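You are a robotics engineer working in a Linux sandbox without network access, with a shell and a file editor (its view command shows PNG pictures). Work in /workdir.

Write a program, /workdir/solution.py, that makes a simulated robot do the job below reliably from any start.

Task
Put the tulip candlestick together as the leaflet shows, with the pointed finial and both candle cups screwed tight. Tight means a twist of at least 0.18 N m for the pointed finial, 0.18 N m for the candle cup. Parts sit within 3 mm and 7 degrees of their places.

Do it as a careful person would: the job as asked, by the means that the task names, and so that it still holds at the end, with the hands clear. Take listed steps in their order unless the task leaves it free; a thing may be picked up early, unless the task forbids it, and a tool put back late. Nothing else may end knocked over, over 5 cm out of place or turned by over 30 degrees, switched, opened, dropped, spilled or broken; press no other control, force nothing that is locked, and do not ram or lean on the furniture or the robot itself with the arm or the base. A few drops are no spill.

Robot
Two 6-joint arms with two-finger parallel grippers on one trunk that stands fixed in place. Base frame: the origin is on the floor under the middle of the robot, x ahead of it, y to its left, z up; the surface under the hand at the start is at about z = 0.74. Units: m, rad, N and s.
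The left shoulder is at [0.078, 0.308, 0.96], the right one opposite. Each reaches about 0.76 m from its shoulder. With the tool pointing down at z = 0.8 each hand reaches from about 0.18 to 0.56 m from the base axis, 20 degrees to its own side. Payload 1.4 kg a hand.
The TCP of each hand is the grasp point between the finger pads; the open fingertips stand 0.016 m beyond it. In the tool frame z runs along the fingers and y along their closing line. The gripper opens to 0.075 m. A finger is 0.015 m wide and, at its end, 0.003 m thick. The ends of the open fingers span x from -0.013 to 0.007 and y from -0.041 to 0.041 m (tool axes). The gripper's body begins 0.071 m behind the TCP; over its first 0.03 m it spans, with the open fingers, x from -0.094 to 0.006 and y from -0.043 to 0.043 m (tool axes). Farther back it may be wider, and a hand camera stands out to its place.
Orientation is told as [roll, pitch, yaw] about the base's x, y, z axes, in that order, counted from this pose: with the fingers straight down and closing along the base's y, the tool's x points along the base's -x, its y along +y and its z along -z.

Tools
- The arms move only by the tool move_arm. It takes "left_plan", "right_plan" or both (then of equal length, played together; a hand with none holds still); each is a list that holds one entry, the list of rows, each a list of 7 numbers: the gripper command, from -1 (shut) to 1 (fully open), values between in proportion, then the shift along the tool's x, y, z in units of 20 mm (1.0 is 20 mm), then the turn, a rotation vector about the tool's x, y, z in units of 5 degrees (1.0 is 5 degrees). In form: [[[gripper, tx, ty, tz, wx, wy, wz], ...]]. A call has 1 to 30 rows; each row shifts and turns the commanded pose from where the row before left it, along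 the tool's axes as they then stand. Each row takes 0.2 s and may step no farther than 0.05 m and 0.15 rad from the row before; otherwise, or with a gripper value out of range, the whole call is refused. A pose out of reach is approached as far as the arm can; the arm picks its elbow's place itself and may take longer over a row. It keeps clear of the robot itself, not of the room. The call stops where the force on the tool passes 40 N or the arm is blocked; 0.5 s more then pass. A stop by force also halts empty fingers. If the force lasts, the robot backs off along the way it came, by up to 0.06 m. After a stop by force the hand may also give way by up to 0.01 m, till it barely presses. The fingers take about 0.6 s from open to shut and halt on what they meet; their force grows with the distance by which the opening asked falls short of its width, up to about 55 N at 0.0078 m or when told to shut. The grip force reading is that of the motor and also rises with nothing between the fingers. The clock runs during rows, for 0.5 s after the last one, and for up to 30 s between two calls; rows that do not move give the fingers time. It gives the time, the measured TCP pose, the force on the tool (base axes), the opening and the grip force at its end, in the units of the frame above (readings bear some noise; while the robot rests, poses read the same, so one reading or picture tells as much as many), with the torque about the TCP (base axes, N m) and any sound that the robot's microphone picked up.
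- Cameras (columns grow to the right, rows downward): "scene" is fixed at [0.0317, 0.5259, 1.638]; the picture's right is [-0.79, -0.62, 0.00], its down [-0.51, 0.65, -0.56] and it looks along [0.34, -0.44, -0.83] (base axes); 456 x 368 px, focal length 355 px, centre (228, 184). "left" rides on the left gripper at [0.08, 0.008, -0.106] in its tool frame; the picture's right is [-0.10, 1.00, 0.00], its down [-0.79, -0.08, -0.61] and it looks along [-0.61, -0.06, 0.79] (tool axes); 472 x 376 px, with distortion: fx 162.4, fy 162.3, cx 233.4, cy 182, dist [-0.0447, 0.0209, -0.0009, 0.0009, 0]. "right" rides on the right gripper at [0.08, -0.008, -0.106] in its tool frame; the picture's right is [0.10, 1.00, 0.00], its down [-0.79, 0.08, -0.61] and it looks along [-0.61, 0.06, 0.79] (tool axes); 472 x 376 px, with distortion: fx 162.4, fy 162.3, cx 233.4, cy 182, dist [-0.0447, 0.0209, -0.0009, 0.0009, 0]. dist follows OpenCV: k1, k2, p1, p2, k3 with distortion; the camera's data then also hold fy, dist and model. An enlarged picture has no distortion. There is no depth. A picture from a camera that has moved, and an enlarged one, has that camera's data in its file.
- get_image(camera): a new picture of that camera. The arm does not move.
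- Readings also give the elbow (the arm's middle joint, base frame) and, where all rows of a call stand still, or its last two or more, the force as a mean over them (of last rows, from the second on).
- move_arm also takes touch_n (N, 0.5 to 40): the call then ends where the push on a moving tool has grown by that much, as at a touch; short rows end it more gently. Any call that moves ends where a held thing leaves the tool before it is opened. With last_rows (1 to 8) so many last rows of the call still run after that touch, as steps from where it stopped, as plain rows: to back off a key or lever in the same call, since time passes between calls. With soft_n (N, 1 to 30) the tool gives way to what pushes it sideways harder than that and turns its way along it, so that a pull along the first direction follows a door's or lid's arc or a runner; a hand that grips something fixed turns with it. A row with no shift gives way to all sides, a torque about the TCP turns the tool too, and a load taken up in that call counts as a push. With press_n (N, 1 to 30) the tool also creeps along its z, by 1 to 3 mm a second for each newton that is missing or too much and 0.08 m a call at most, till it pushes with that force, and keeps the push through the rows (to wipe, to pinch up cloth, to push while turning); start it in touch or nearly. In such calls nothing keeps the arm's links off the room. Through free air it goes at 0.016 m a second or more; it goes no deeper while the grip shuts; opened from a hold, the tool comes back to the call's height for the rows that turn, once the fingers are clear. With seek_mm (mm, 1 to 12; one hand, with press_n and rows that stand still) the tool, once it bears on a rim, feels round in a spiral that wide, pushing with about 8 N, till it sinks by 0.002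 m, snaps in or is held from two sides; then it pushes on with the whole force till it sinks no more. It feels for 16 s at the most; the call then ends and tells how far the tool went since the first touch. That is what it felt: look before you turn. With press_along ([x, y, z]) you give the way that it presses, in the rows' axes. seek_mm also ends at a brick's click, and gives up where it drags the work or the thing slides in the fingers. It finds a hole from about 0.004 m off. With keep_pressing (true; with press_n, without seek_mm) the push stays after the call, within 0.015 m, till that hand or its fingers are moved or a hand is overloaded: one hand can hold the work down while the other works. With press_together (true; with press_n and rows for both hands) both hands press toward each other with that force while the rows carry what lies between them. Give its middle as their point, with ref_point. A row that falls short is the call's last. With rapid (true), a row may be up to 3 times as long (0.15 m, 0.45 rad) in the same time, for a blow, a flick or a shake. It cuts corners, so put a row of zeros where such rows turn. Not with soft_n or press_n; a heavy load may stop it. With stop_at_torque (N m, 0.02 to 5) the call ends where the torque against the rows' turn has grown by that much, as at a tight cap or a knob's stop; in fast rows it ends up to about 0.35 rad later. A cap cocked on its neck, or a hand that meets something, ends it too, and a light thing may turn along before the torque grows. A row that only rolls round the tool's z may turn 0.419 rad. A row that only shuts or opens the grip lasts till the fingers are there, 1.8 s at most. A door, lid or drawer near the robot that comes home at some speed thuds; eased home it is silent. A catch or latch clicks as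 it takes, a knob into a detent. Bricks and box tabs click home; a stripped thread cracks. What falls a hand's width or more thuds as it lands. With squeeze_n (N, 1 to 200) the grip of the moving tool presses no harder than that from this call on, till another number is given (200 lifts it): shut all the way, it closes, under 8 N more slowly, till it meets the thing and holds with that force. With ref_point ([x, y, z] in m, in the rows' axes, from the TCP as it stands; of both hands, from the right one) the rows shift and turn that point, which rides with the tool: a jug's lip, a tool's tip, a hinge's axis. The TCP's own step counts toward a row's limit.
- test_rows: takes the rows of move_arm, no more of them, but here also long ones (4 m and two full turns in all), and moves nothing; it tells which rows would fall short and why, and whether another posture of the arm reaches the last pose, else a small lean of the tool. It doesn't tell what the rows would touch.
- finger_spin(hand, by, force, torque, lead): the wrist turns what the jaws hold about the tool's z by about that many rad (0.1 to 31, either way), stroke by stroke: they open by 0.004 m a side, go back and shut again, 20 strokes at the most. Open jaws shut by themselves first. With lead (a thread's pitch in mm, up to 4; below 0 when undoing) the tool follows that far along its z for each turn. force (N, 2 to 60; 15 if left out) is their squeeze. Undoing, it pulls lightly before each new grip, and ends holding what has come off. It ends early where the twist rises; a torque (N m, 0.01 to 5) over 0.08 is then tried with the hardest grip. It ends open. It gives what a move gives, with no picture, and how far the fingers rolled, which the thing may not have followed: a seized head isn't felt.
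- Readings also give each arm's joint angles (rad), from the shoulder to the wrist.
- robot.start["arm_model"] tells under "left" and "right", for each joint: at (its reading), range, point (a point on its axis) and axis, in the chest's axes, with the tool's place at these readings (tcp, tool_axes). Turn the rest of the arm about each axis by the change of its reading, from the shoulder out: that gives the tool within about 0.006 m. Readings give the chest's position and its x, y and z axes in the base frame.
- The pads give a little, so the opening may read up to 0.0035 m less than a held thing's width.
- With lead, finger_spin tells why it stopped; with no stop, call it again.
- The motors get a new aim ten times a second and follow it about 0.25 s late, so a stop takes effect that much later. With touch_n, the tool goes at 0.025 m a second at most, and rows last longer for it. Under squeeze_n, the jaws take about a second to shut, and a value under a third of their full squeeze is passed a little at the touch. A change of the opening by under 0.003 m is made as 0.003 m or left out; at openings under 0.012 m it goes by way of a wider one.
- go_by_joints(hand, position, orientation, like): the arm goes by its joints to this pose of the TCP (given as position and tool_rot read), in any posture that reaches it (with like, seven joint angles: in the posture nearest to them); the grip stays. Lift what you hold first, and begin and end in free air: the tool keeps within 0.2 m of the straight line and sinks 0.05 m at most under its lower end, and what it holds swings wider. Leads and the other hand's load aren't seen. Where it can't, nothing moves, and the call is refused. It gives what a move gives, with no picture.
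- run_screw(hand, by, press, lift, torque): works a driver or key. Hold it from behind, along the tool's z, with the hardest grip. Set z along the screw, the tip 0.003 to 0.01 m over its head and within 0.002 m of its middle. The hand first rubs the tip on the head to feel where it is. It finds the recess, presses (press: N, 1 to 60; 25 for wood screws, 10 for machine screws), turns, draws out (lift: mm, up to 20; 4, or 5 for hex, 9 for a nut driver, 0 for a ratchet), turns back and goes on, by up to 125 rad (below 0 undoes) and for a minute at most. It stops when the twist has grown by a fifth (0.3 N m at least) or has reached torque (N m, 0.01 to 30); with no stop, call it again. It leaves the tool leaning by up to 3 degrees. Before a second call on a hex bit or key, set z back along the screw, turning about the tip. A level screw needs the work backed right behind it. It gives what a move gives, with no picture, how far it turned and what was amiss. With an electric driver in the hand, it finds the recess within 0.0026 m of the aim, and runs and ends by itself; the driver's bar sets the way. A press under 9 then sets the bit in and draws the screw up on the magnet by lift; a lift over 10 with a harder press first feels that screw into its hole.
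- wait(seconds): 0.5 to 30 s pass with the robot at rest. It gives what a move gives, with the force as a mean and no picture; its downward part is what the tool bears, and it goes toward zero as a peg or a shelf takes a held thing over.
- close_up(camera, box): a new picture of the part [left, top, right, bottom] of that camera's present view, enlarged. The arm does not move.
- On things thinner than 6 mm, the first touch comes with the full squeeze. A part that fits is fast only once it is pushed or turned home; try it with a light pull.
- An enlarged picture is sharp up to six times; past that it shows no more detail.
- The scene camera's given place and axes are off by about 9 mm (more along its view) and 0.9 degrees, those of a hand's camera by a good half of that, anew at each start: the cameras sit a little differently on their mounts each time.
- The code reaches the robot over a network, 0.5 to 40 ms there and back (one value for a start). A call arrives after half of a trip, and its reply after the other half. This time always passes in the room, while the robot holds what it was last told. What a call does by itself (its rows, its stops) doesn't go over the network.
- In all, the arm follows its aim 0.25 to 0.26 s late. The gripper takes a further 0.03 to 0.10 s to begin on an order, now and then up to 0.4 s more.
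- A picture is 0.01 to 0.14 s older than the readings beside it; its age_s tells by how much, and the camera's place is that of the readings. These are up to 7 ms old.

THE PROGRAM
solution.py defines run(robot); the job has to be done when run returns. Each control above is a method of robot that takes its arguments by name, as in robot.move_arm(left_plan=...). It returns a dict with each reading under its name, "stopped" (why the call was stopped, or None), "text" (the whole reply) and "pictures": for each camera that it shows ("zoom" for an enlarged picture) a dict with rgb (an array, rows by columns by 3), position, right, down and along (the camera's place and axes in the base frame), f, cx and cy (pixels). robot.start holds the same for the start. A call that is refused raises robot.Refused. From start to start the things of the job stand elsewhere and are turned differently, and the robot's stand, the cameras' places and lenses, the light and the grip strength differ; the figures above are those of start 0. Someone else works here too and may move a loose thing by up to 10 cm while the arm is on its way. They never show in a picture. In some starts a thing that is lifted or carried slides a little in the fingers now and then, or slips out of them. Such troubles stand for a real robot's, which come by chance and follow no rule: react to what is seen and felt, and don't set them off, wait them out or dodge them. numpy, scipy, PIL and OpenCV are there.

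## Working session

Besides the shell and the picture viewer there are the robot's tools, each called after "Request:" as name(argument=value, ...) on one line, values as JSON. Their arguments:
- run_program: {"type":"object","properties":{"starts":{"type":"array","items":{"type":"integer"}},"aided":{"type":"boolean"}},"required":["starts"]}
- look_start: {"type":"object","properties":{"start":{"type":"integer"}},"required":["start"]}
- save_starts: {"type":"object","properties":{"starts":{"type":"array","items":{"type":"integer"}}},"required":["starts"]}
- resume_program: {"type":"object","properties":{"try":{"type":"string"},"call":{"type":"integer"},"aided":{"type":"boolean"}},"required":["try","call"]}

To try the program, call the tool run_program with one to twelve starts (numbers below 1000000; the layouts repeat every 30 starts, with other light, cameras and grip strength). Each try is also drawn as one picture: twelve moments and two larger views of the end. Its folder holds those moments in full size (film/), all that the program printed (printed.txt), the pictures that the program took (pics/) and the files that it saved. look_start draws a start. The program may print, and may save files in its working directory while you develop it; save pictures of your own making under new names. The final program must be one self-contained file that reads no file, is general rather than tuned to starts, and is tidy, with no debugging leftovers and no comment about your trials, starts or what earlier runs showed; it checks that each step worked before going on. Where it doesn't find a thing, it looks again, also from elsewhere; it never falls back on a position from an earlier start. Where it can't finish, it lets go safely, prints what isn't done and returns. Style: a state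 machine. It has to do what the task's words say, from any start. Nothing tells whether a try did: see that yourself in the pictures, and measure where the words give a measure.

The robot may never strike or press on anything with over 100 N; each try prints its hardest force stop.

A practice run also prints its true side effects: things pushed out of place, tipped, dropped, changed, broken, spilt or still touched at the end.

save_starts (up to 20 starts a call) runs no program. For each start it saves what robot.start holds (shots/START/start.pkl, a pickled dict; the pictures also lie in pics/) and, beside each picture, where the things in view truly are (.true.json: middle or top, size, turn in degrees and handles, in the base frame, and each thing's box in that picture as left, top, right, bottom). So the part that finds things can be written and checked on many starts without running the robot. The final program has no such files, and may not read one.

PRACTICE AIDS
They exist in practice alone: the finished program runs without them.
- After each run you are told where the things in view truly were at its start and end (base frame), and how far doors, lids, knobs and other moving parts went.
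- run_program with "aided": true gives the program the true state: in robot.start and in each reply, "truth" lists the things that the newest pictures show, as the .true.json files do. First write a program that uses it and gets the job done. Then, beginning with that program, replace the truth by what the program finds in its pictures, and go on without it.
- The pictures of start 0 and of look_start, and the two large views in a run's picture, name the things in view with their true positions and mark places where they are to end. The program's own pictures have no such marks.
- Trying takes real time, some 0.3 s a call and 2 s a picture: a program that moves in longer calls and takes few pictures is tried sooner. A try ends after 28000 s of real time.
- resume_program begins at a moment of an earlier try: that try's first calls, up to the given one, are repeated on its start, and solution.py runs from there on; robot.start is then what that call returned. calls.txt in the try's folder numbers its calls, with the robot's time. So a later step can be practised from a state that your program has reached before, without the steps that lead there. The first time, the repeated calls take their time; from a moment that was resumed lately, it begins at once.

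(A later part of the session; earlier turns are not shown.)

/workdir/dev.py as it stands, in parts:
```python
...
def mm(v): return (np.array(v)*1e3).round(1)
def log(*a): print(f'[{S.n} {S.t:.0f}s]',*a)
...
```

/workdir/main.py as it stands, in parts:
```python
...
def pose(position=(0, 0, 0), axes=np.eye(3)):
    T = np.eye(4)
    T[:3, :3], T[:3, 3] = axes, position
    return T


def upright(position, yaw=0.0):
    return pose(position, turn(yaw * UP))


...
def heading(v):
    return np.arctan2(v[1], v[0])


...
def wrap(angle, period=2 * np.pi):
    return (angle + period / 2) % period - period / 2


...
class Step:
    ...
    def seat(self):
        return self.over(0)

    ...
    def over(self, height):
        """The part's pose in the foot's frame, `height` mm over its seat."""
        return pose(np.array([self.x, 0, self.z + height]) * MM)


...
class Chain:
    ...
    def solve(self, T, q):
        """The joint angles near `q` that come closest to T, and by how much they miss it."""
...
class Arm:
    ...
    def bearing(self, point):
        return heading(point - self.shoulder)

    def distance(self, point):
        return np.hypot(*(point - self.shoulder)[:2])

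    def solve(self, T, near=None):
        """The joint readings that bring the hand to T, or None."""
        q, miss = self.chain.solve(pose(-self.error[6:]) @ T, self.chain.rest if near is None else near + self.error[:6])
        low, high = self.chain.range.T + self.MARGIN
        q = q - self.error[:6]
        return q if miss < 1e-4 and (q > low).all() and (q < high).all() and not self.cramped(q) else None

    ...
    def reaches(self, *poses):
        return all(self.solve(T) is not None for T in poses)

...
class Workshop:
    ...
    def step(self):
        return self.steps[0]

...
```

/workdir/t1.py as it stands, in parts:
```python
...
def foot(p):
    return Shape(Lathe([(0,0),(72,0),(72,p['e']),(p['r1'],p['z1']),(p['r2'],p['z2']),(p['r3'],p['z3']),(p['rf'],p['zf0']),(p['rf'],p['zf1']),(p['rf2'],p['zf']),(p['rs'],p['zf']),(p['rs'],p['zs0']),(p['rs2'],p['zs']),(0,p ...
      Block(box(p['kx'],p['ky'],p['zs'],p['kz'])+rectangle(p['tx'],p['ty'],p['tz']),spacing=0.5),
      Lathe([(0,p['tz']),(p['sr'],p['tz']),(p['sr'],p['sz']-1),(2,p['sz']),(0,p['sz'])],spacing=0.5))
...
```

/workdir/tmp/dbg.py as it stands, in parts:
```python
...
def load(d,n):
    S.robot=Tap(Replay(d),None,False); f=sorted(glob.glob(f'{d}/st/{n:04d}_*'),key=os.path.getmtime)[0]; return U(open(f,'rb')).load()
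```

```bash
cd /workdir && cat src/g_job.py
```

```text
# ---------------------------------------------------------------- the job

class Job(Workshop):
    """The state machine: each state is a method that returns the next one."""
    PATIENCE, PATIENCE_IN_ALL = 12, 40
    LOOKOUTS = (10, 0.26, 8), (45, 0.25, 8), (0, 0.38, 18), (35, 0.42, 25), (70, 0.26, 0), (-20, 0.2, -8)  # inward, reach, pitch

    def __init__(self, robot):
        super().__init__(robot)
        self.sightings, self.spot, self.slides, self.foot_placed = [], BENCH, 0, False
        self.up = self.all_setbacks = 0

    def run(self, state=None):
        state = state or self.prepare
        while state and self.setbacks < self.PATIENCE and self.all_setbacks < self.PATIENCE_IN_ALL:
            state = self.attempt(state)
        self.finish()

    def attempt(self, action):
        try:
            return action()
        except (Setback, self.robot.Refused, ValueError, cv2.error) as trouble:
            self.note(trouble)
            return self.recover

    def note(self, trouble):
        print(f'Setback: {trouble}')
        self.setbacks += 1
        self.all_setbacks += 1

    def finish(self):
        """Leaves the hands empty and clear, and says what is not done."""
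        arm = self.worker
        if arm.load and arm.load.kind is not FOOT:
            self.attempt(self.put_down)
        if arm.opening == 0:
            self.attempt(lambda: arm.let_go(0.05))
        for each in (arm, self.watcher):
            self.attempt(lambda: self.park(each))
        print('Not done: ' + ', '.join(step.kind.name for step in self.steps) if self.steps else 'The candlestick is complete.')

    # -------- getting ready

    def prepare(self):
        for arm in self.arms:
            if not any(self.overlook(arm, 0, 0.25, pitch) and arm.tune_camera() for pitch in (20, 5, 35)):
                raise Setback(f'the {arm.side} camera does not show the fingers')
        return self.find_foot

    def find_foot(self):
        yaw = 0 if self.foot is None else heading(self.foot[:3, 0])
        for (reach, pitch), arm in itertools.product(((0.3, 30), (0.22, 20), (0.36, 35)), self.arms):
            sight = self.overlook(arm, arm.bearing(np.array([0.5, 0, 0])), reach, pitch) and self.sight_foot(arm)
            if sight:
                self.foot, self.worker = upright([*sight[1][:2, 3], TABLE], yaw), arm
                return self.measure_foot
            self.park(arm)
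        raise Setback('the foot is not to be seen')

    def measure_foot(self):
        """Both cameras see the foot from several sides, which also calibrates the arms."""
        place, point, fresh = len(self.sightings), self.foot[:3, 3] + 0.05 * UP, []
        for arm in (self.worker, self.watcher):
            self.park(self.other(arm))
            for swing, slope in ((0, 45), (35, 55), (25, 30), (-30, 30), (-40, 58)):
                sight = self.peer(arm, point, swing, slope) and self.sight_foot(arm, point)
                if sight:
                    fresh.append(Sighting(arm, arm.q, inv(sight[0].T) @ sight[1], place, sight[0]))
        while True:
            if min(sum(seen.arm is arm for seen in fresh) for arm in self.arms) < (1 if self.sightings else 3):
                raise Setback('too few views agree on the foot')
            errors, places, misfit = calibrate(self.arms, self.sightings + fresh)
            if misfit[place:].max() < 3.5:
                break
            del fresh[misfit[place:].argmax()]
        for arm in self.arms:
            arm.error = errors[arm]
        yaw = key_yaw(fresh) if any(step.kind is ARM for step in self.steps) else heading(self.foot[:3, 0])
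        self.sightings += [seen._replace(view=None) for seen in fresh]
        self.foot, self.worker = upright(places[place], yaw), self.watcher
        return self.review if self.foot_placed else self.find_parts

    def find_parts(self):
        self.loose, self.bare, self.rims = [], self.bare[:0], self.rims[:0]
        for arm, (reach, pitch) in itertools.product(self.arms, ((0.28, 10), (0.36, 14), (0.22, 5))):
            kinds = [kind for kind in PARTS if kind.side == arm.side and self.missing(kind)]
            if kinds:
                self.park(self.other(arm))
                if self.overlook(arm, 0, reach, pitch):
                    self.survey(arm, kinds)
        return self.move_foot

    def move_foot(self):
        """Eases the heavy foot and slides it to where both hands reach all of the candlestick from above."""
        foot = Thing(FOOT, self.foot)
        swing = wrap(np.pi / 2 - heading(self.foot[:3, 0]), np.pi)
        if self.slides == 3 or np.hypot(*(foot.middle - self.spot)[:2]) < 30 * MM and abs(swing) < 42 * DEG:
            self.foot_placed = True
            return self.next_step
        arm = self.worker = self.by_distance(self.foot)[self.slides == 2]
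        self.slides += 1
        self.park(self.watcher)
        self.overlook(arm, arm.bearing(BENCH), 0.31, 14)
        spot = self.spot = work_spot(arm.look(), self.foot)
        swing = np.clip(swing, -24 * DEG, 24 * DEG)

        def carried(T):
            return upright(spot, swing) @ pose(-foot.T[:3, 3]) @ T

        def cost(arm, T):
            return 0 if arm.reaches(carried(T), lifted(carried(T), 0.06), lifted(T, 0.06)) else np.inf

        grasp = self.take(arm, foot, cost, (arm.bearing(spot) - swing - arm.bearing(foot.middle)) / 2)
        start, eased = arm.T, lifted(carried(grasp), 0.045)
        arm.glide(lifted(grasp, 0.045))
        arm.glide(eased, 10 * MM)
        arm.glide(pose((eased - arm.T)[:3, 3] * [0.7, 0.7, 0]) @ eased, 10 * MM)
        arm.glide(carried(grasp), 8 * MM)
        self.foot = upright([*(arm.T @ inv(start) @ foot.T)[:2, 3], TABLE], heading(self.foot[:3, 0]) + swing)
        arm.let_go(0.07)
        return self.measure_foot

    # -------- one step of the leaflet

    def next_step(self):
        if not self.steps:
            return self.review
        return self.search if self.missing(self.step.kind) else self.fetch

    def fetch(self):
        kind = self.step.kind
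        thing = min((thing for thing in self.loose if thing.kind is kind), key=lambda thing: thing.middle[0])
        if kind.reversible and thing.T[2, 2] - 0.2 * thing.T[0, 2] < 0:
            thing.T = thing.T @ pose(2 * kind.middle, turn([np.pi, 0, 0]))

        def cost(arm, T):
            """Nothing if the part can go straight to its seat, more if it has to be stood up first."""
            held = Thing(kind, inv(T) @ thing.T)
            if self.spin_for(arm, held.T) is not None:
                return 0
            rest = self.rest_for(arm, held)
            return np.inf if rest is None else 1 + rest[1] / 90 + 2 * (rest[1] > kind.rights)

        near, far = self.by_distance(thing.T)
        price = self.grasp_for(near, thing, cost)[0]
        arm = self.worker = far if price > 0 and self.grasp_for(far, thing, cost)[0] < price else near
        self.steps.sort(key=lambda step: -arm.distance((self.foot @ step.seat)[:3, 3]) * (step.kind is kind))
        if apart(self.watcher.T, thing.T)[0] < 0.3:
            self.park(self.watcher)
        self.take(arm, thing, cost)
        self.loose.remove(thing)
        self.lift_clear(arm)
        return self.place

    def place(self):
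        arm, step, kind = self.worker, self.step, self.step.kind
        spin = self.spin_for(arm, arm.load.T)
        if spin is None:
            self.note(f'the {kind.name} has to be taken anew')
            return self.put_down

        def hand(height):
            return self.foot @ step.over(height) @ upright([0, 0, 0], spin) @ inv(arm.load.T)

        def enter():
            for height in [kind.clear + 6] * (kind.clear > kind.entry + 5) + [kind.entry + 7]:
                arm.creep(hand(height))
                aside, _, lean = self.measure_load()
                if aside > 4.5 or lean > 5 * DEG:
                    return False
            arm.creep(hand(kind.entry + 1))
            if not arm.creep(hand(kind.entry - 4)):
                arm.follow([arm.goal], arm.SHAKE, 8)
            arm.glide(hand(kind.thread - 3), 5 * MM, shake=arm.SHAKE / 2, fade=2)
            return self.measure_load()[1] < kind.thread + 2

        busy = [apply(hand(height), arm.bulk(WIDE_OPEN)) for height in (0, kind.clear / 2, kind.clear + 20)]
        self.watch(self.watcher, (self.foot @ step.over(kind.entry))[:3, 3], busy)
        arm.travel(hand(kind.clear + 24), self.scenery(arm))
        self.measure_load()
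        for _ in range(4):
            if enter():
                arm.let_go(0.03)
                return self.check
            arm.glide(lifted(arm.true(arm.goal), 15 * MM))
            arm.glide(hand(kind.clear + 24))
        raise Setback(f'the {kind.name} does not go down')

    def check(self):
        kind = self.step.kind
        T = self.located(self.foot @ self.step.over(kind.thread), (1.5, 3, 2))
        if not self.seated(T):
            raise Setback(f'the {kind.name} is not in its seat')
        if not kind.round:
            self.foot = upright(self.foot[:3, 3], heading(T[:3, 0]))
        self.up = self.offset(T)[1]
        return self.screw if kind.thread else self.step_done

    def screw(self):
        """Turns the part down stroke by stroke till it resists, then feels whether it bears the twist asked."""
        step, kind = self.step, self.step.kind
        arm = self.worker = self.by_distance(self.foot @ step.seat)[0]
        ahead, up = arm.bearing((self.foot @ step.seat)[:3, 3]), self.up
        opening, height = (kind.width + 20) * MM, kind.grip_z + kind.grip_depth

        def hand(angle, rise=0):
            return pose((self.foot @ step.over(up + height + rise))[:3, 3], hand_axes(ahead + angle))

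        def roll(end, stride, rise=0, **options):
            start = wrap(heading(arm.true(arm.goal)[:3, 1]) - np.pi / 2 - ahead)
            angles = np.linspace(start, end, int(abs(end - start) / stride) + 2)[1:]
            return arm.sweep([hand(angle, rise) for angle in angles], **options)

        def grip(angle, squeeze):
            nonlocal height
            roll(angle, 0.33)
            for _ in range(3):
                arm.settle(hand(angle), 2 * MM)
                arm.fingers_to(0, squeeze)
                excess = arm.gap / MM - kind.width
                if abs(excess) < 3:
                    return
                arm.fingers_to(opening)
                height += 2.1 * np.sign(excess)
            raise Setback(f'the fingers did not close on the {kind.name}')

        def bears_twist():
            grip(0, 200)
            twists = [0]
            while min(twists[-2:]) < TIGHT and len(twists) < 19:
                roll(-1.5 * DEG * len(twists), 1)
                twists.append(arm.moment[2])
            arm.fingers_to(opening)  # at once: any turn back would slacken the part
            return min(twists[-2:]) >= TIGHT

        half = next((half for half in np.array([102, 90, 75, 60, 45]) * DEG
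                     if all(arm.reaches(hand(share * half, -12), hand(share * half, 35)) for share in (-1.05, 0, 1.05))), None)
        if half is None:
            raise Setback(f'the {kind.name} is out of reach for screwing')
        busy = [apply(hand(angle, rise), arm.bulk(opening)) for angle in np.linspace(-half, half, 9) for rise in (0, 30)]
        self.watch(self.watcher, (self.foot @ step.over(10))[:3, 3], busy)
        arm.opening = opening
        arm.travel(hand(half, 30), self.scenery(arm))
        arm.creep(hand(half))
        for stroke in range(int(1.4 * kind.thread * np.pi / half) + 4):
            if stroke % 3 == 0:
                up = self.height_over_seat(up)
            idle = stroke >= 3 and up > kind.thread - 0.6
            if idle and stroke % 3 == 0:  # the thread has not caught: a turn back sets the part square on it
                grip(-half, 28)
                roll(half, 0.22, stop_at_torque=0.3)
                arm.fingers_to(opening)
            grip(half, 28)
            free = roll(-half, 0.22 if up > 1.2 else 0.16, -8 * idle, stop_at_torque=0.2)
            arm.fingers_to(opening)
            up = max(0, up - THREAD_PITCH * half / np.pi) if free else self.height_over_seat(up)
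            if not free and up < 1.5 and bears_twist():
                arm.glide(hand(0, 30))
                return self.step_done
        raise Setback(f'the {kind.name} does not come tight')

    def step_done(self):
        self.built.append(self.steps.pop(0))
        self.setbacks, self.bad_grasps = 0, []
        return self.next_step

    # -------- after a setback

    def recover(self):
        """Goes on with a part that is still in the hand; else clears both hands away."""
        arm = self.worker
        if self.setbacks % 2 == 0:  # either hand may be in the other's way
            self.park(self.watcher)
        if arm.load and arm.load.kind is not FOOT:
            arm.close_on(arm.load.kind)
            if arm.gap > 5 * MM:
                self.lift_clear(arm)
                return self.place if self.setbacks % 2 else self.put_down
        arm.let_go(0.05)
        for each in (arm, self.watcher):
            self.park(each)
            each.fingers_to(WIDE_OPEN)
        if self.foot is None:
            return self.prepare
        return self.review if self.foot_placed and self.setbacks % 5 else self.find_foot

    def put_down(self):
        """Stands the part in the hand on a bare spot, or else where it came from, to take it anew."""
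        arm, kind = self.worker, self.worker.load.kind
        seen = self.find_in_hand(arm, arm.look(kind.box(arm.T @ arm.load.T, 15 * MM)))
        if seen.support > 0.35:
            arm.load.T = inv(arm.T) @ seen.T
        T, tilt = self.rest_for(arm, arm.load) or (self.origin @ inv(arm.load.T), tilt_of(self.origin) / DEG)
        if apart(self.watcher.T, T)[0] < 0.3:
            self.park(self.watcher)
        arm.travel(lifted(T, 0.03), self.scenery(arm))
        arm.creep(lifted(T, -3 * MM))
        part = Thing(kind, T @ arm.load.T)
        if tilt <= kind.rights:
            spot = np.array([*part.middle[:2], part.solids().corners()[:, 2].min()])
            part.T = kind.resting(leaning(part.T[:3, 2]).T @ part.T[:3, :3], spot)
        self.loose.append(part)
        arm.let_go(0.05, 12 * MM)
        return self.recover

    def review(self):
        """Looks at the candlestick from two sides: is all of it there, and does the next part already sit on it?"""
        for arm in (self.watcher, self.worker):
            self.watch(arm, self.foot[:3, 3] + 0.12 * UP, nearest=0.31)
        points = apply(self.foot, list(itertools.product((-0.12, 0.12), (-0.07, 0.07), (0, 0.23))))
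        views = [self.worker.look(points), self.watcher.look(points).loosen(2.5, 2.5, 0.4, 0.4)]
        yaws = [0] if any(step.kind is ARM for step in self.steps) else range(-84, 90, 6)
        stick = best_fit(self.stick(), [self.foot @ upright([0, 0, 0], yaw * DEG) for yaw in yaws], (4, 1.5, 0.3, 3), views[0], 12 * MM, level=True)
        if fit([stick], views).support < 0.3:
            self.note('the candlestick is not where it was')
            return self.find_foot
        self.foot = upright(stick.T[:3, 3], heading(stick.T[:3, 0]))
        for step in {step.x: step for step in self.built}.values():
            part = Body(step.kind.shape, stick.T @ step.seat, 1, 1, 1)
            if not step.kind.thread and fit([part], views, self.stick(step).placed(stick.T), FINE).support < 0.25:
                self.note(f'a {step.kind.name} has left its seat')
                self.built.remove(step)
                self.steps = sorted(self.steps + [step], key=STEPS.index)
        if not self.steps:
            return None
        for step in [step for step in self.steps if step.kind is self.step.kind and self.missing(step.kind)]:
            self.steps.sort(key=lambda other: other is not step)
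            T = self.find_over_seat()
            if T is not None and self.seated(T):
                return self.check
            if T is not None:
                self.loose.append(Thing(step.kind, T))
                break
        return self.next_step

    def search(self):
        """Looks all over the table for the step's part, which may have been moved or have fallen over."""
        kind = self.step.kind
        arms = sorted(self.arms, key=lambda arm: arm.side != kind.side)
        for (inward, reach, pitch), arm in itertools.product(self.LOOKOUTS, arms):
            self.park(self.other(arm))
            yaw = (inward + 7 * (self.setbacks % 3 - 1)) * DEG * -np.sign(arm.shoulder[1])
            if self.overlook(arm, yaw, reach, pitch):
                self.survey(arm, sorted(PARTS, key=lambda other: other is not kind), fallen=True)
                if not self.missing(kind):
                    break
        if not any(thing.kind is kind for thing in self.loose):
            raise Setback(f'the {kind.name} is not to be seen')
        return self.fetch


def run(robot):
    Job(robot).run()
```

```bash
cd /workdir && cat tmp/keyfit2.py; echo ------; cat tmp/keyfit.py; echo -----; cat tmp/yaws.py; echo ----; cat tmp/tight.py; echo ----; cat sol_dev.py; cat lg.sh; cat resume.txt
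```

```text
import sys; sys.path.insert(0,'/workdir/tmp')
from keyfit import *
k=key([12.8,9,93.3,102.7,10.1,6.5,106.2])
report(k)
for o in D[1::2]:
    s=np.array([v[5] for v in o['views']]); print('L',o['e'][s=='left'],'R',o['e'][s=='right'])
------
import sys,pickle,glob; sys.path.insert(0,'/workdir')
from main import *
np.set_printoptions(precision=2,suppress=True,linewidth=200)
D=[]
for fn in sorted(glob.glob('/workdir/tmp/key_??.pkl')):
    for o in pickle.load(open(fn,'rb')):
        o['V']=[(View(C,[Picture(dict(f=f,cx=c[0]+.5,cy=c[1]+.5,rgb=rgb))],Shape()),C@T) for C,T,rgb,f,c,s in o['views']]; D.append(o)
def key(p):
    a,b,z0,z1,c,d,z2=p
    return Shape.of(Block(oblong(a,b,z0)+oblong(a,b,z1),spacing=0.4),Block(oblong(a,b,z1)+oblong(c,d,z2),spacing=0.4))
def fits(shape,o,yaw,passes=((3,9),(3,9))):
    return [fit([Body(shape,T@upright([0,0,0],yaw-heading(T[:3,0])),0.3,0.3,1e-3,4)],[v],STEM.placed(T),passes) for v,T in o['V']]
def report(shape):
    E=[];S=[];A=[]
    for o in D:
        B=fits(shape,o,o['est'],((4,9),(3,9),(3,9)))
        e=np.degrees([wrap(heading(b.T[:3,0])-o['true']*DEG,np.pi) for b in B]); E.append(np.median(e)); A.append(np.mean(np.sort(e)[1:-1])); S.append(np.mean([b.support for b in B]))
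        o['e']=e
    print('median',np.array(E),'\n rms',np.sqrt(np.mean(np.square(E))).round(2),'trim',np.sqrt(np.mean(np.square(A))).round(2),'mean',np.mean(A).round(2),'sup',np.mean(S).round(3),'view sd',np.mean([o['e'].std() for o in D]).round(2))
if __name__=='__main__':
    print('old est rms',np.sqrt(np.mean([np.degrees(wrap(o['est']-o['true']*DEG,np.pi))**2 for o in D])))
    report(KEY); p=np.array([12.7,9.2,94,102.7,10.2,6.5,106.3]); report(key(p))
    def score(p): 
        s=key(p); return np.mean([b.support for o in D[::3] for b in fits(s,o,o['true']*DEG)])
    best=score(p)
    for step in (0.4,0.2,0.1):
        for _ in range(2):
            for i in range(7):
                for sg in (1,-1):
                    while True:
                        q=p.copy(); q[i]+=sg*step; s=score(q)
                        if s>best: p,best=q,s
                        else: break
        print(step,p,round(best,3),flush=True)
    report(key(p))
-----
import pickle,numpy as np,sys,re
for d in sys.argv[1:]:
    L=open(d+'/log.txt').read().split('\n')
    marks={int(l[1:].split()[0]):l.split('== ')[1].split(' real')[0] for l in L if '== step_done' in l or '== check arm' in l or '== screw' in l}
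    est=[l.split('yaw')[-1] for l in L if '] foot [' in l]
    ms=[re.search(r'yaw(\S+)',l)[1] for l in L if 'meas' in l and ' yaw' in l]
    f=open(d+'/rec.pkl','rb'); pickle.load(f); n=0; out=[]; T={}
    while True:
        try: name,kw,r=pickle.load(f)
        except EOFError: break
        if isinstance(r,str): continue
        n+=1
        for t in r.get('truth') or []: T[t['name'].split()[-1]]=t
        if n in marks and T['arm']['centre'][2]>0.84: out.append(f"{(T['arm']['yaw']-T['foot']['yaw']+90)%180-90:.0f}")
        last=r.get('truth') or []
    print(d[-7:],'key est err',est[-1],'meas',ms,'arm-foot',' '.join(out))
----
import pickle,numpy as np,sys,re
back=int(sys.argv[1])
for d in sys.argv[2:]:
    L=open(d+'/log.txt').read().split('\n')
    ends=[]; k=False
    for l in L:
        if '== screw' in l: k=True
        if '== step_done' in l and k: ends.append((int(l[1:].split()[0]),l.split('step_done ')[1].split(' real')[0])); k=False
    f=open(d+'/rec.pkl','rb'); pickle.load(f); R=[None]
    while True:
        try: name,kw,r=pickle.load(f)
        except EOFError: break
        if not isinstance(r,str): R.append((name,kw,{k:v for k,v in r.items() if k!='pictures'}))
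    for e,kind in ends:
        out=[]; n0=max(n for n in range(e) if R[n] and R[n][1].get('stop_at_torque'))
        for n in range(n0,e+1):
            name,kw,r=R[n]
            if name!='move_arm': continue
            s='left' if 'left_plan' in kw else 'right'; P=np.array(kw[s+'_plan'][0])
            if P[-1,0]>-1 and n<e: continue
            tr=r.get('truth') or []
            c=[t for t in tr if t['name'].endswith(kind) and t['centre'][2]>0.8]
            c=min(c,key=lambda t:np.linalg.norm(np.array(t['centre'][:2])-r[s+'_position'][:2])) if c else {'yaw':np.nan}
            foot=next((t['yaw'] for t in tr if t['name'].endswith('foot')),np.nan); arm=next((t['yaw'] for t in tr if t['name'].endswith(' arm')),np.nan)
            out.append(f"{r[s+'_moment'][2]:.2f}/{c['yaw']:.0f}/{arm:.0f}/{foot:.0f}")
        print(d[-7:],kind[-6:],' '.join(out))
----
import sys; sys.path.insert(0,'/workdir')
import dev
def run(robot): dev.live(robot)
#!/bin/bash
grep -v -e settle -e sight -e exam -e creep -e 'stops so far: [0-9]*, the hardest at [0-9]* N$' -e '^Setback' -e roll $1/log.txt | cut -c1-${2:-190}
/workdir/runs/020_start17/st/0583_fetch.pkl
```

```bash
cd /workdir && cat dev.py; echo -------; cat hooks.py; echo ------; cat drops.py
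```

```text
"""Development harness: logging, recording, replay, resume."""
import sys, os, pickle, time, io, json, glob, traceback
import numpy as np, cv2
sys.path.insert(0,'/workdir')
import main as M
from main import *
np.set_printoptions(precision=1,suppress=True,linewidth=200)
class S: robot=None; n=0; t=0; truth=[]; job=None; fits=[]; shots=0
def mm(v): return (np.array(v)*1e3).round(1)
def log(*a): print(f'[{S.n} {S.t:.0f}s]',*a)
def pack(r):
    r=dict(r)
    if 'pictures' in r: r['pictures']={k:{**p,'rgb':cv2.imencode('.png',np.asarray(p['rgb']),[cv2.IMWRITE_PNG_COMPRESSION,1])[1]} for k,p in r['pictures'].items()}
    return r
def unpack(r):
    if 'pictures' in r: r['pictures']={k:{**p,'rgb':cv2.imdecode(p['rgb'],1)} for k,p in r['pictures'].items()}
    return r
class Tap:
    def __init__(s,robot,start=None,record=True):
        s.r=robot; s.start=start or robot.start; s.Refused=robot.Refused
        s.f=open('rec.pkl','wb') if record else None
        if s.f: pickle.dump(('start',{},pack(s.start)),s.f)
    def __getattr__(s,name):
        def call(**k):
            try: r=getattr(s.r,name)(**k)
            except s.Refused as e:
                if s.f: pickle.dump((name,k,str(e)),s.f); s.f.flush()
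                raise
            S.n+=1; S.t=r.get('t',S.t)
            if r.get('truth') is not None: S.truth=r['truth']
            if s.f: pickle.dump((name,k,pack(r)),s.f); s.f.flush()
            if name not in('get_image','close_up'):
                ex=[l for l in r['text'].split('\n') if l.strip() and not l.startswith(('t:','left_','right_','chest ')) and 'allow' not in l]
                if ex: log('TEXT',' | '.join(ex)[:330])
            return r
        return call
class End(BaseException): pass
class Replay:
    class Refused(Exception): pass
    def __init__(s,d,skip=0,stop=10**9):
        s.f=open(d+'/rec.pkl','rb'); s.start=unpack(pickle.load(s.f)[2]); s.stop=stop
        while skip>0: skip-=not isinstance(pickle.load(s.f)[2],str)
    def __getattr__(s,name):
        def call(**k):
            if S.n>=s.stop: raise End('stop')
            try: n,kk,r=pickle.load(s.f)
            except EOFError: raise End('eof')
            if n!=name: raise End(f'replay has {n}, asked {name}')
            if isinstance(r,str): raise s.Refused(r)
            return unpack(r)
        return call
NAMED={k:v for k,v in vars(M).items() if isinstance(v,Kind)}; NAMED.update({f'step{i}':s for i,s in enumerate(STEPS)})
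class P(pickle.Pickler):
    def persistent_id(s,o):
        if isinstance(o,Tap): return 'robot'
        if isinstance(o,(Kind,Step)): return next(k for k,v in NAMED.items() if v is o)
class U(pickle.Unpickler):
    def persistent_load(s,k): return S.robot if k=='robot' else NAMED[k]
def overlay(view,bodies,screens=Shape(),level=-1,text='',crop=True):
    pic=view.pictures[level]; im=cv2.resize(pic.rgb.clip(0,255).astype(np.uint8),None,fx=2,fy=2,interpolation=cv2.INTER_CUBIC)
    for k,b in enumerate(bodies):
        o=sum((x.solids() for x in bodies if x is not b),screens)
        for _,_,uv,_,_ in view.sight(b.solids(),o,[pic]):
            for u,v in uv*2+0.5: cv2.circle(im,(int(round(u)),int(round(v))),1,[(0,255,255),(0,255,0),(255,0,255)][k%3],-1)
    cv2.putText(im,text,(5,28),0,0.9,(255,255,0),2); return im
def show(name,views,bodies,screens=Shape(),text='',levels=(-1,)):
    os.makedirs('ov',exist_ok=True)
    im=np.hstack([overlay(v,bodies,screens,l,text) for v in views for l in levels if l<len(v.pictures)])
    cv2.imwrite(f'ov/{S.n:04d}_{name}.jpg',im[...,::-1],[cv2.IMWRITE_JPEG_QUALITY,80])
def true_of(kind,T):
    c=[t for t in S.truth if t['name'].endswith(kind.name)]; mid=apply(T,kind.middle)
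    return min(c,key=lambda t:np.linalg.norm(np.array(t['centre'])-mid)) if c else None
def versus(kind,T):
    t=true_of(kind,T)
    if t is None: return '(no truth)'
    return f"err{mm(apply(T,kind.middle)-t['centre'])}"+(f" yaw{np.degrees(wrap(heading(T[:3,0])-t['yaw']*DEG,np.pi)):.1f}" if kind in(ARM,FOOT) else '')+(f" tilt{t['tilt']}" if t['tilt'] else '')
def after(owner,name):
    def deco(f):
        old=getattr(owner,name)
        def new(*a,**k):
            r=old(*a,**k); f(r,*a,**k); return r
        new.__name__=name; setattr(owner,name,new)
    return deco
def states(names):
    for name in names:
        def wrapit(name):
            old=getattr(Job,name)
            def new(self):
                log('==',name,self.step.kind.name if self.steps else '',f'real {time.time()-S.t0:.0f}')
                if S.save:
                    os.makedirs('st',exist_ok=True); P(open(f'st/{S.n:04d}_{name}.pkl','wb')).dump(self)
                return old(self)
            new.__name__=name; setattr(Job,name,new)
        if hasattr(Job,name): wrapit(name)
def go(robot,state=None,save=True):
    import hooks
    S.t0=time.time(); S.save=save
    if state:
        d=os.path.dirname(os.path.dirname(state)); n,name=os.path.basename(state)[:-4].split('_',1); S.n=int(n)
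        S.robot=Tap(robot,Replay(d).start,save)
        if save: open('first','w').write(n)
        S.job=U(open(state,'rb')).load(); first=getattr(S.job,name)
    else:
        S.robot=Tap(robot,None,save); S.job=Job(S.robot); first=None
    try: S.job.run(first)
    except Exception: traceback.print_exc(file=sys.stdout)
    log('END',f'real {time.time()-S.t0:.0f}')
def live(robot):
    out=sys.stdout; sys.stdout=open('log.txt','w',buffering=1)
    go(robot,None if len(robot.start.get('pictures',{}))==3 and robot.start.get('t',9)<1 else open('/workdir/resume.txt').read().strip())
    sys.stdout=out
    L=open('log.txt').read().split('\n')
    print('\n'.join(l[:70] for l in L if l.startswith(('Not ','The ','Trace')) or l.startswith('Setback') and 'injected' not in l or 'END' in l))
def replay(d,state=None,stop=10**9):
    d=os.path.abspath(d); first=int(open(d+'/first').read()) if os.path.exists(d+'/first') else 0
    if state is not None: state=sorted(glob.glob(f'{d}/st/{state:04d}_*'),key=os.path.getmtime)[0]
    R=Replay(d,int(os.path.basename(state)[:4])-first if state else 0,stop); os.makedirs('/workdir/tmp/rp',exist_ok=True); os.chdir('/workdir/tmp/rp')
    try: go(R,state,False)
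    except End as e: print('replay ended:',e)
if __name__=='__main__':
    import dev
    dev.replay(sys.argv[1],*[int(a) for a in sys.argv[2:]])
-------
from dev import *
import main as M
states('prepare find_foot measure_foot find_parts move_foot next_step search fetch place check screw review recover finish put_down'.split())
@after(Arm,'tune_camera')
def _(r,a): d=inv(a.given_mount)@a.mount; log('mount',a.side,mm(d[:3,3]),np.degrees(turn_of(d[:3,:3])),a.balance*100)
@after(Job,'sight_foot')
def _(r,j,a,g=None):
    log('sight',a.side,r and versus(FOOT,r[1]).split(' yaw')[0],'q',np.degrees(a.q).round(0))
    if r: b=fit([Body(STEM,r[1])],[r[0]],passes=[(3,9)]); show('foot',[r[0]],[b],text=f'{b.support:.2f}',levels=(1,2))
@after(M,'calibrate')
def _(r,arms,s):
    for a in arms: log('cal',a.side,np.degrees(r[0][a][:6]),mm(r[0][a][6:]))
    log('misfit',r[2],[mm(p) for p in r[1].values()])
@after(Job,'measure_foot')
def _(r,j): log('foot',mm(j.foot[:3,3]),versus(FOOT,j.foot))
@after(M,'examine')
def _(b,view,kind,T,*a):
    log('  exam',kind.name,mm(b.T[:3,3]),f'tilt {np.degrees(tilt_of(b.T)):.0f} sup {b.support:.2f} score {b.score:.2f} n {b.count}',versus(kind,b.T)); show('exam_'+kind.name.split()[-1],[view],[b],text=f'{kind.name} {b.score:.2f}')
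@after(Job,'survey')
def _(r,j,*a,**k): log('loose',[(t.kind.name.split()[-1],*(t.T[:2,3]*1e3).round().astype(int).tolist()) for t in j.loose])
states(['step_done'])
@after(M,'fit')
def _(r,bodies,views,screens=Shape(),passes=None):
    if len(bodies)==2: S.lastfit=(bodies,views,screens)
    if len(views)==2 and len(bodies)==1 and views[1].pictures[-1] is not getattr(S,'lp',None) and sys._getframe(2).f_code.co_name=='review':
        log('  review',len(r.shape),f'sup {r.support:.2f} n {r.count}',mm(r.T[:3,3]),f'yaw {np.degrees(heading(r.T[:3,0])):.1f}'); show(f'rev{len(r.shape)}',views,[r],screens)
@after(M,'work_spot')
def _(r,*a): log('spot',mm(r))
@after(Arm,'settle')
def _(r,a,T,*x,**k): log('   settle',a.side[0],mm(a.T[:3,3]-T[:3,3]),f'{np.degrees(apart(a.T,T)[1]):.1f}')
oldn=Arm.nudge; NUD=[]
def nudge(a,T): oldn(a,T); NUD.append(' '.join(f'{x:.1f}' for x in mm(a.T[:3,3]-T[:3,3])))
Arm.nudge=nudge
oldc=Arm.creep
def creep(a,*x):
    NUD.clear(); r=oldc(a,*x); log('   creep',r,' | '.join(NUD)); return r
Arm.creep=creep
@after(Job,'take')
def _(r,j,a,thing,*x): log('took',thing.kind.name,f'gap {a.gap*1e3:.1f} miss',mm((inv(r)@a.T)[:3,3]),f'pitch {180-np.degrees(tilt_of(r)):.0f}','load',mm(apply(a.load.T,thing.kind.grip_z*MM*UP)),f'lean {np.degrees(np.arccos(-a.load.T[2,2])):.0f}')
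@after(Job,'watch')
def _(r,j,a,p,*x,**k): c=a.T@a.mount; log('watch',a.side,mm(c[:3,3]-p),'q',np.degrees(a.q).round(0))
old=Job.measure
def measure(j,T,spread,*x,**k):
    try: return old(j,T,spread,*x,**k)
    finally:
        (p,s),views,sc=S.lastfit; kind=j.step.kind; loc=inv(s.T@j.step.seat)@p.T; w=j.watcher
        tp=true_of(kind,p.T); tf=true_of(FOOT,s.T); ta=true_of(ARM,s.T); tx=''
        if tp and tf:
            seat=np.array(tf['centre'])+[0,0,-0.06+j.step.z*MM]
            if j.step.x and ta: seat[:2]=ta['centre'][:2]; d=towards(ta['yaw']*DEG); seat+=d*np.sign(d@s.T[:3,0])*j.step.x*MM
            tx=f"true{mm(np.array(tp['centre'])-kind.middle-seat)} tilt{tp['tilt']} foot{mm(np.array(tf['centre'])[:2])}y{tf['yaw']}"
        log('  meas',mm(s.T[:3,:3]@loc[:3,3]),f'lean{np.degrees(tilt_of(loc)):.1f}'+('' if kind.round else f' yaw{np.degrees(wrap(heading(loc[:3,0]),np.pi)):.1f}'),f'sup {p.support:.2f}/{s.support:.2f} dp',mm(p.T[:3,3]-T[:3,3]),'w',mm(apply(views[1].T@inv(w.T@w.mount),T[:3,3])-T[:3,3]),tx)
        show('meas',views,[p,s],sc,f'{kind.name} {p.support:.2f} {s.support:.2f}')
Job.measure=measure

@after(Arm,'sweep')
def _(r,a,p,**k):
    if a.opening==0: log('   roll',len(p),r,a.moment[2],a.gap)
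@after(Job,'find_in_hand')
def _(b,j,a,v):
    T=a.T@a.load.T; d=np.abs(a.load.kind.box(b.T)-a.load.kind.box(T)).max()
    if d>3*MM: log('  inhand',f'sup {b.support:.2f}',mm((inv(a.T)@b.T-a.load.T)[:3,3]),f'{np.degrees(tilt_of(inv(T)@b.T)):.0f}deg'); show('inhand',[v],[b],a.hand().placed(a.T))
oldnote=Job.note
def note(j,t):
    log('SETBACK',t,[(x['name'].split()[-1],mm(x['centre']).astype(int).tolist(),x['tilt']) for x in S.truth if x['name'].endswith(j.step.kind.name)] if j.steps else '')
    if isinstance(t,Exception) and not isinstance(t,Setback): traceback.print_exception(t,file=sys.stdout)
    oldnote(j,t)
    if j.setbacks>=CONF.get('patience',99) or time.time()-S.t0>CONF.get('real',1e9): j.setbacks=99
Job.note=note
CONF=json.load(open('/workdir/conf.json'))
if CONF.get('script'): exec(open('/workdir/'+CONF['script']).read())
------
# dev only: opens the fingers in the middle of a carry
DROPPED=set(); RNG=[]
_oldfollow=Arm.follow
def follow(a,path,*x,**k):
    j=S.job; caller=sys._getframe(1).f_code.co_name; up=sys._getframe(2).f_code.co_name
    if not RNG: RNG.append(np.random.default_rng(int(abs(a.robot.start['left_position'][0])*1e4)+CONF.get('seed',0)))
    key=len(j.built)
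    if a.load and caller=='travel' and up=='place' and key not in DROPPED and j.step.kind.name in CONF['drop'] and len(path)>8:
        DROPPED.add(key); n=int(len(path)*RNG[0].uniform(*CONF.get('when',(0.3,0.9)))); n=min(n,24)
        real=a.robot.r
        class Opener:
            Refused=real.Refused
            def move_arm(s,**kw):
                for row in kw[a.side+'_plan'][0][n:]: row[0]=1.0
                return real.move_arm(**kw)
        a.robot.r=Opener()
        try: _oldfollow(a,path[:n+4])
        finally: a.robot.r=real
        log('DROPPED',j.step.kind.name,'at',mm(a.true(path[n])[:3,3]))
        raise Setback('injected drop')
    return _oldfollow(a,path,*x,**k)
Arm.follow=follow
```

```bash
cd /workdir && python3 tmp/yaws.py runs/033_start*; ls runs/033_start55; ./lg.sh runs/033_start58 | sed -n '/== fetch shade/,$p' | head -70
```

```text
start46 key est err 0.4 meas ['0.6', '-0.0', '0.3', '-0.1', '-0.1'] arm-foot -1 -1 -1 -1 -1 -1 -1 -1 -1 -1 -1 -1 -1 -1
start48 key est err -2.5 meas ['0.5', '-0.7', '-0.1', '-0.0', '0.2'] arm-foot 0 0 0 0 0 0 0 0 0 0 0 0 0 0
start49 key est err -1.0 meas ['1.4', '-0.5', '0.4', '0.1', '0.2'] arm-foot 0 0 0 0 0 0 0 0 0 0 0 0 0 0
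start50 key est err 1.0 meas ['1.6', '0.6', '0.7', '-0.2', '-0.3'] arm-foot -3 -3 -3 -3 -3 -3 -3 -4 -4 -3 -3 -3 -3 -3
start51 key est err 1.0 meas ['1.5', '0.2', '0.4', '-0.1', '-0.1'] arm-foot -2 -2 -2 -2 -2 -2 -2 -1 -1 -1 -1 -1 -1 -1
start52 key est err 2.0 meas ['-0.1', '-0.6', '-0.1', '-0.0', '-0.0'] arm-foot 1 1 1 1 1 1 1 1 1 1 1 1 1 1
start53 key est err 0.2 meas ['0.8', '-0.1', '-0.3', '0.1', '0.2'] arm-foot -1 -1 -1 -1 -1 -1 -1 -1 -1 -1 -1 -1 -1 -1
start54 key est err 1.4 meas ['1.6', '-0.2', '-0.1', '0.1', '0.0'] arm-foot -1 -1 -1 -1 -1 -1 -1 -2 -2 -2 -2 -2 -2 -2
start55 key est err 1.0 meas ['0.9', '-1.3', '-0.3', '0.2', '-0.1', '-0.4', '-0.1', '0.1', '0.2'] arm-foot 2 2 2 2 2 2 2 2 2 1 1 1 1 1
start56 key est err 1.5 meas ['1.0', '0.1', '-0.3', '-0.1', '0.0'] arm-foot -1 -1 -1 -1 -1 -1 -1 -1 -1 0 0 0 0 0
start57 key est err 1.0 meas ['0.3', '-0.2', '0.3', '-0.2', '-0.2'] arm-foot 0 0 0 0 0 0 0 0 0 0 0 0 0 0
start58 key est err -1.7 meas ['1.1', '-0.2', '0.1', '-0.0', '0.1'] arm-foot 0 0 0 0 0 0 0 0 0 -1 -1 -1 -1 -1
calls.txt
film
film.png
log.txt
ov
pics
printed.txt
rec.pkl
solution.py
st
[970 982s] == fetch shade real 3006
[990 1004s] took shade gap 57.8 miss [0.6 0.4 0.7] pitch 20 load [-0.6  0.   3.3] lean 19
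[991 1006s] == place shade real 3055
[991 1006s] SETBACK the shade has to be taken anew [('shade', [523, -221, 792], 0), ('shade', [513, -333, 813], 2)]
[991 1006s] == put_down shade real 3055
[1007 1025s] == recover shade real 3119
[1014 1035s] == review shade real 3132
[1016 1039s] watch left [-146.4  247.   117.3] q [ 26. -36. 143.  29.  67. -17.]
[1018 1043s] watch right [-122.4 -261.8  118.8] q [ 31. -28. 137.  24.  67. -26.]
[1022 1043s]   review 19 sup 0.53 n 3878 [343.7  20.7 739.5] yaw 103.0
[1022 1043s]   review 1 sup 0.51 n 125 [362.6 -62.7 874.8] yaw 103.0
[1022 1043s]   review 1 sup 0.52 n 125 [324.  103.3 874.9] yaw 103.0
[1022 1043s] == next_step shade real 3151
[1022 1043s] == fetch shade real 3151
[1039 1062s] took shade gap 57.8 miss [-0.6  0.   0.7] pitch 28 load [1.4 0.  4.6] lean 28
[1040 1063s] == place shade real 3201
[1042 1066s] watch left [-182.9  221.   112.4] q [  6. -52. 139.  54.  59. -28.]
[1049 1074s]   meas [-5.3 -2.5 91.7] lean0.9 sup 0.59/0.52 dp [0.6 0.2 0.2] w [-1.5 -1.5  5.2] true[-6.3 -1.1 91. ] tilt1 foot[350.  18.]y-77.0
[1057 1079s]   meas [ 0.5  0.4 74. ] lean1.4 sup 0.61/0.52 dp [ 0.6  0.5 -0. ] w [-1.2 -2.   5.2] true[-0.3  1.9 73. ] tilt1 foot[350.  18.]y-77.0
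[1071 1092s]   meas [ 0.  -0.2 28.1] lean1.0 sup 0.54/0.47 dp [-0.7  0.6  0.3] w [-1.3 -2.1  5.7] true[-0.3  0.9 28. ] tilt1 foot[350.  18.]y-77.0
[1082 1101s]   meas [0.7 0.3 1.8] lean0.2 sup 0.52/0.48 dp [0.9 0.3 0.1] w [-1.7 -1.8  5.8] true[-0.3  0.9  1. ] tilt1 foot[350.  18.]y-77.0
[1084 1104s] == check shade real 3327
[1088 1104s]   meas [0.9 0.5 0.4] lean0.5 sup 0.51/0.49 dp [ 1.4  1.  -0.2] w [-1.1 -1.3  5.2] true[-0.3  0.9  0. ] tilt0 foot[350.  18.]y-77.0
[1088 1104s] == step_done shade real 3331
[1088 1104s] == next_step shade real 3331
[1088 1104s] == fetch shade real 3331
[1105 1124s] took shade gap 56.3 miss [ 1.8 -1.2  0.2] pitch 12 load [-1.8 -0.   3.8] lean 11
[1106 1125s] == place shade real 3369
[1108 1129s] watch left [-236.4  164.2  113.3] q [ 68. -16. 124.  29. 117.  28.]
[1114 1134s]   meas [ 7.9  0.2 91.4] lean0.9 sup 0.55/0.49 dp [-0.6 -0.3  0. ] w [-0.2 -1.3 -1.8] true[ 8.3  1.1 91. ] tilt1 foot[350.  18.]y-77.0
[1125 1143s]   meas [-1.   1.7 84.7] lean0.7 sup 0.52/0.51 dp [ 0.1  0.3 -0.1] w [ 0.5 -2.5 -2.6] true[-1.7  2.1 84. ] tilt0 foot[350.  18.]y-77.0
[1135 1152s]   meas [ 1.   0.7 26.8] lean0.5 sup 0.50/0.49 dp [ 0.2  0.4 -0.5] w [ 0.4 -2.8 -2.1] true[ 0.3  1.1 27. ] tilt1 foot[350.  18.]y-77.0
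[1144 1159s]   meas [ 0.9  1.  -0. ] lean0.3 sup 0.50/0.49 dp [ 0.1  0.4 -0. ] w [-0.1 -2.8 -2.5] true[0.3 1.1 0. ] tilt0 foot[350.  18.]y-77.0
[1146 1163s] == check shade real 3480
[1150 1163s]   meas [1.1 0.9 0.2] lean0.4 sup 0.53/0.49 dp [1.9 0.9 0.3] w [ 0.9 -2.8 -2.3] true[0.3 1.1 0. ] tilt0 foot[350.  18.]y-77.0
[1150 1163s] == step_done shade real 3483
[1150 1163s] == next_step  real 3483
[1150 1163s] == review  real 3483
[1152 1167s] watch left [-148.7  244.4  117.6] q [ 27. -37. 143.  29.  68. -17.]
[1154 1171s] watch right [-120.5 -260.8  123.1] q [ 32. -28. 136.  24.  67. -26.]
[1158 1171s]   review 21 sup 0.53 n 4265 [344.9  18.5 739.9] yaw 102.5
[1158 1171s]   review 1 sup 0.62 n 487 [363.3 -64.  874.9] yaw 102.5
[1158 1171s]   review 1 sup 0.57 n 469 [326.4 102.  875.3] yaw 102.5
[1158 1171s] == finish  real 3504
The candlestick is complete.
[1162 1182s] END real 3531
```

```bash
cd /workdir && cat tmp/dbg.py; cat > tmp/reach1.py <<'E'
import sys; sys.path.insert(0,'/workdir/tmp')
from dbg import *
import glob
for d,n in (('runs/033_start58',991),('runs/033_start46',None)):
    if n is None:
        n=int([l for l in open(d+'/log.txt') if 'taken anew' in l and 'SETBACK' in l][0][1:].split()[0])
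    j=load(d,n); arm=j.worker; held=arm.load.T; kind=j.step.kind; seat=j.foot@j.step.seat
    print(d,n,arm.side,'lean',np.degrees(np.arccos(-held[2,2])),mm(seat[:3,3]),arm.distance(seat[:3,3]))
    ahead = wrap(arm.bearing(seat[:3, 3]) + np.pi / 2 - heading((seat @ inv(held))[:3, 1]))
    for spin in ahead+SWINGS[:7]:
        out=[]
        for h in (-3,70,86,96,110):
            T=j.foot@j.step.over(h)@upright([0,0,0],spin)@inv(held)
            q,miss=arm.chain.solve(pose(-arm.error[6:])@T,arm.chain.rest)
            out.append(f'{h}:{arm.reaches(T)} {miss*1e3:.0f}')
        print(np.degrees(spin-ahead).round(),out,np.degrees(q-arm.error[:6]).round(),)
    print(np.degrees(arm.chain.range).round().T)
E
python3 tmp/reach1.py
```

```text
import sys; sys.path.insert(0,'/workdir')
from dev import *
import dev
def load(d,n):
    S.robot=Tap(Replay(d),None,False); f=sorted(glob.glob(f'{d}/st/{n:04d}_*'),key=os.path.getmtime)[0]; return U(open(f,'rb')).load()
runs/033_start58 991 right lean 19.170267272950525 [324.1  98.5 875.2] 0.4802898214966671
0.0 ['-3:True 0', '70:True 0', '86:True 0', '96:False 61', '110:False 12'] [58. 59.  1. 85. 92. -3.]
20.0 ['-3:True 0', '70:True 0', '86:True 0', '96:False 105', '110:False 100'] [ 57.  54.  11.  85.  86. -22.]
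-20.0 ['-3:True 0', '70:True 0', '86:True 0', '96:False 33', '110:False 119'] [59. 47. 25. 85. 99. 17.]
40.0 ['-3:True 0', '70:True 0', '86:False 33', '96:False 13', '110:False 35'] [ 57.  54.  11.  85.  80. -42.]
-40.0 ['-3:True 0', '70:True 0', '86:False 46', '96:False 154', '110:False 31'] [ 59.  54.  11.  85. 105.  37.]
65.0 ['-3:True 0', '70:False 243', '86:False 275', '96:False 311', '110:False 334'] [ 57.  44.  30.  81.  75. -68.]
-65.0 ['-3:True 0', '70:False 41', '86:False 297', '96:False 316', '110:False 199'] [ 60.  59.   1.  85. 110.  63.]
[[-148.  -88.    2.  -88.    2. -118.]
 [ 173.  118.  175.   88.  178.  118.]]
runs/033_start46 1053 right lean 19.77364344287088 [378.8  59.3 877.9] 0.4832010572065002
0.0 ['-3:True 0', '70:True 0', '86:False 0', '96:False 4', '110:False 63'] [48. 55. 10. 87. 91.  2.]
20.0 ['-3:True 0', '70:True 0', '86:False 48', '96:False 76', '110:False 158'] [ 47.  45.  30.  83.  84. -18.]
-20.0 ['-3:True 0', '70:True 0', '86:False 44', '96:False 80', '110:False 146'] [48. 44. 32. 82. 98. 21.]
40.0 ['-3:True 0', '70:False 37', '86:False 106', '96:False 149', '110:False 201'] [ 47.  45.  30.  82.  78. -38.]
-40.0 ['-3:True 0', '70:False 4', '86:False 17', '96:False 17', '110:False 203'] [ 49.  45.  30.  82. 104.  41.]
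65.0 ['-3:True 0', '70:False 48', '86:False 255', '96:False 271', '110:False 290'] [ 47.  45.  30.  82.  73. -63.]
-65.0 ['-3:True 0', '70:False 136', '86:False 261', '96:False 276', '110:False 297'] [ 49.  45.  30.  82. 109.  67.]
[[-148.  -88.    2.  -88.    2. -118.]
 [ 173.  118.  175.   88.  178.  118.]]
```

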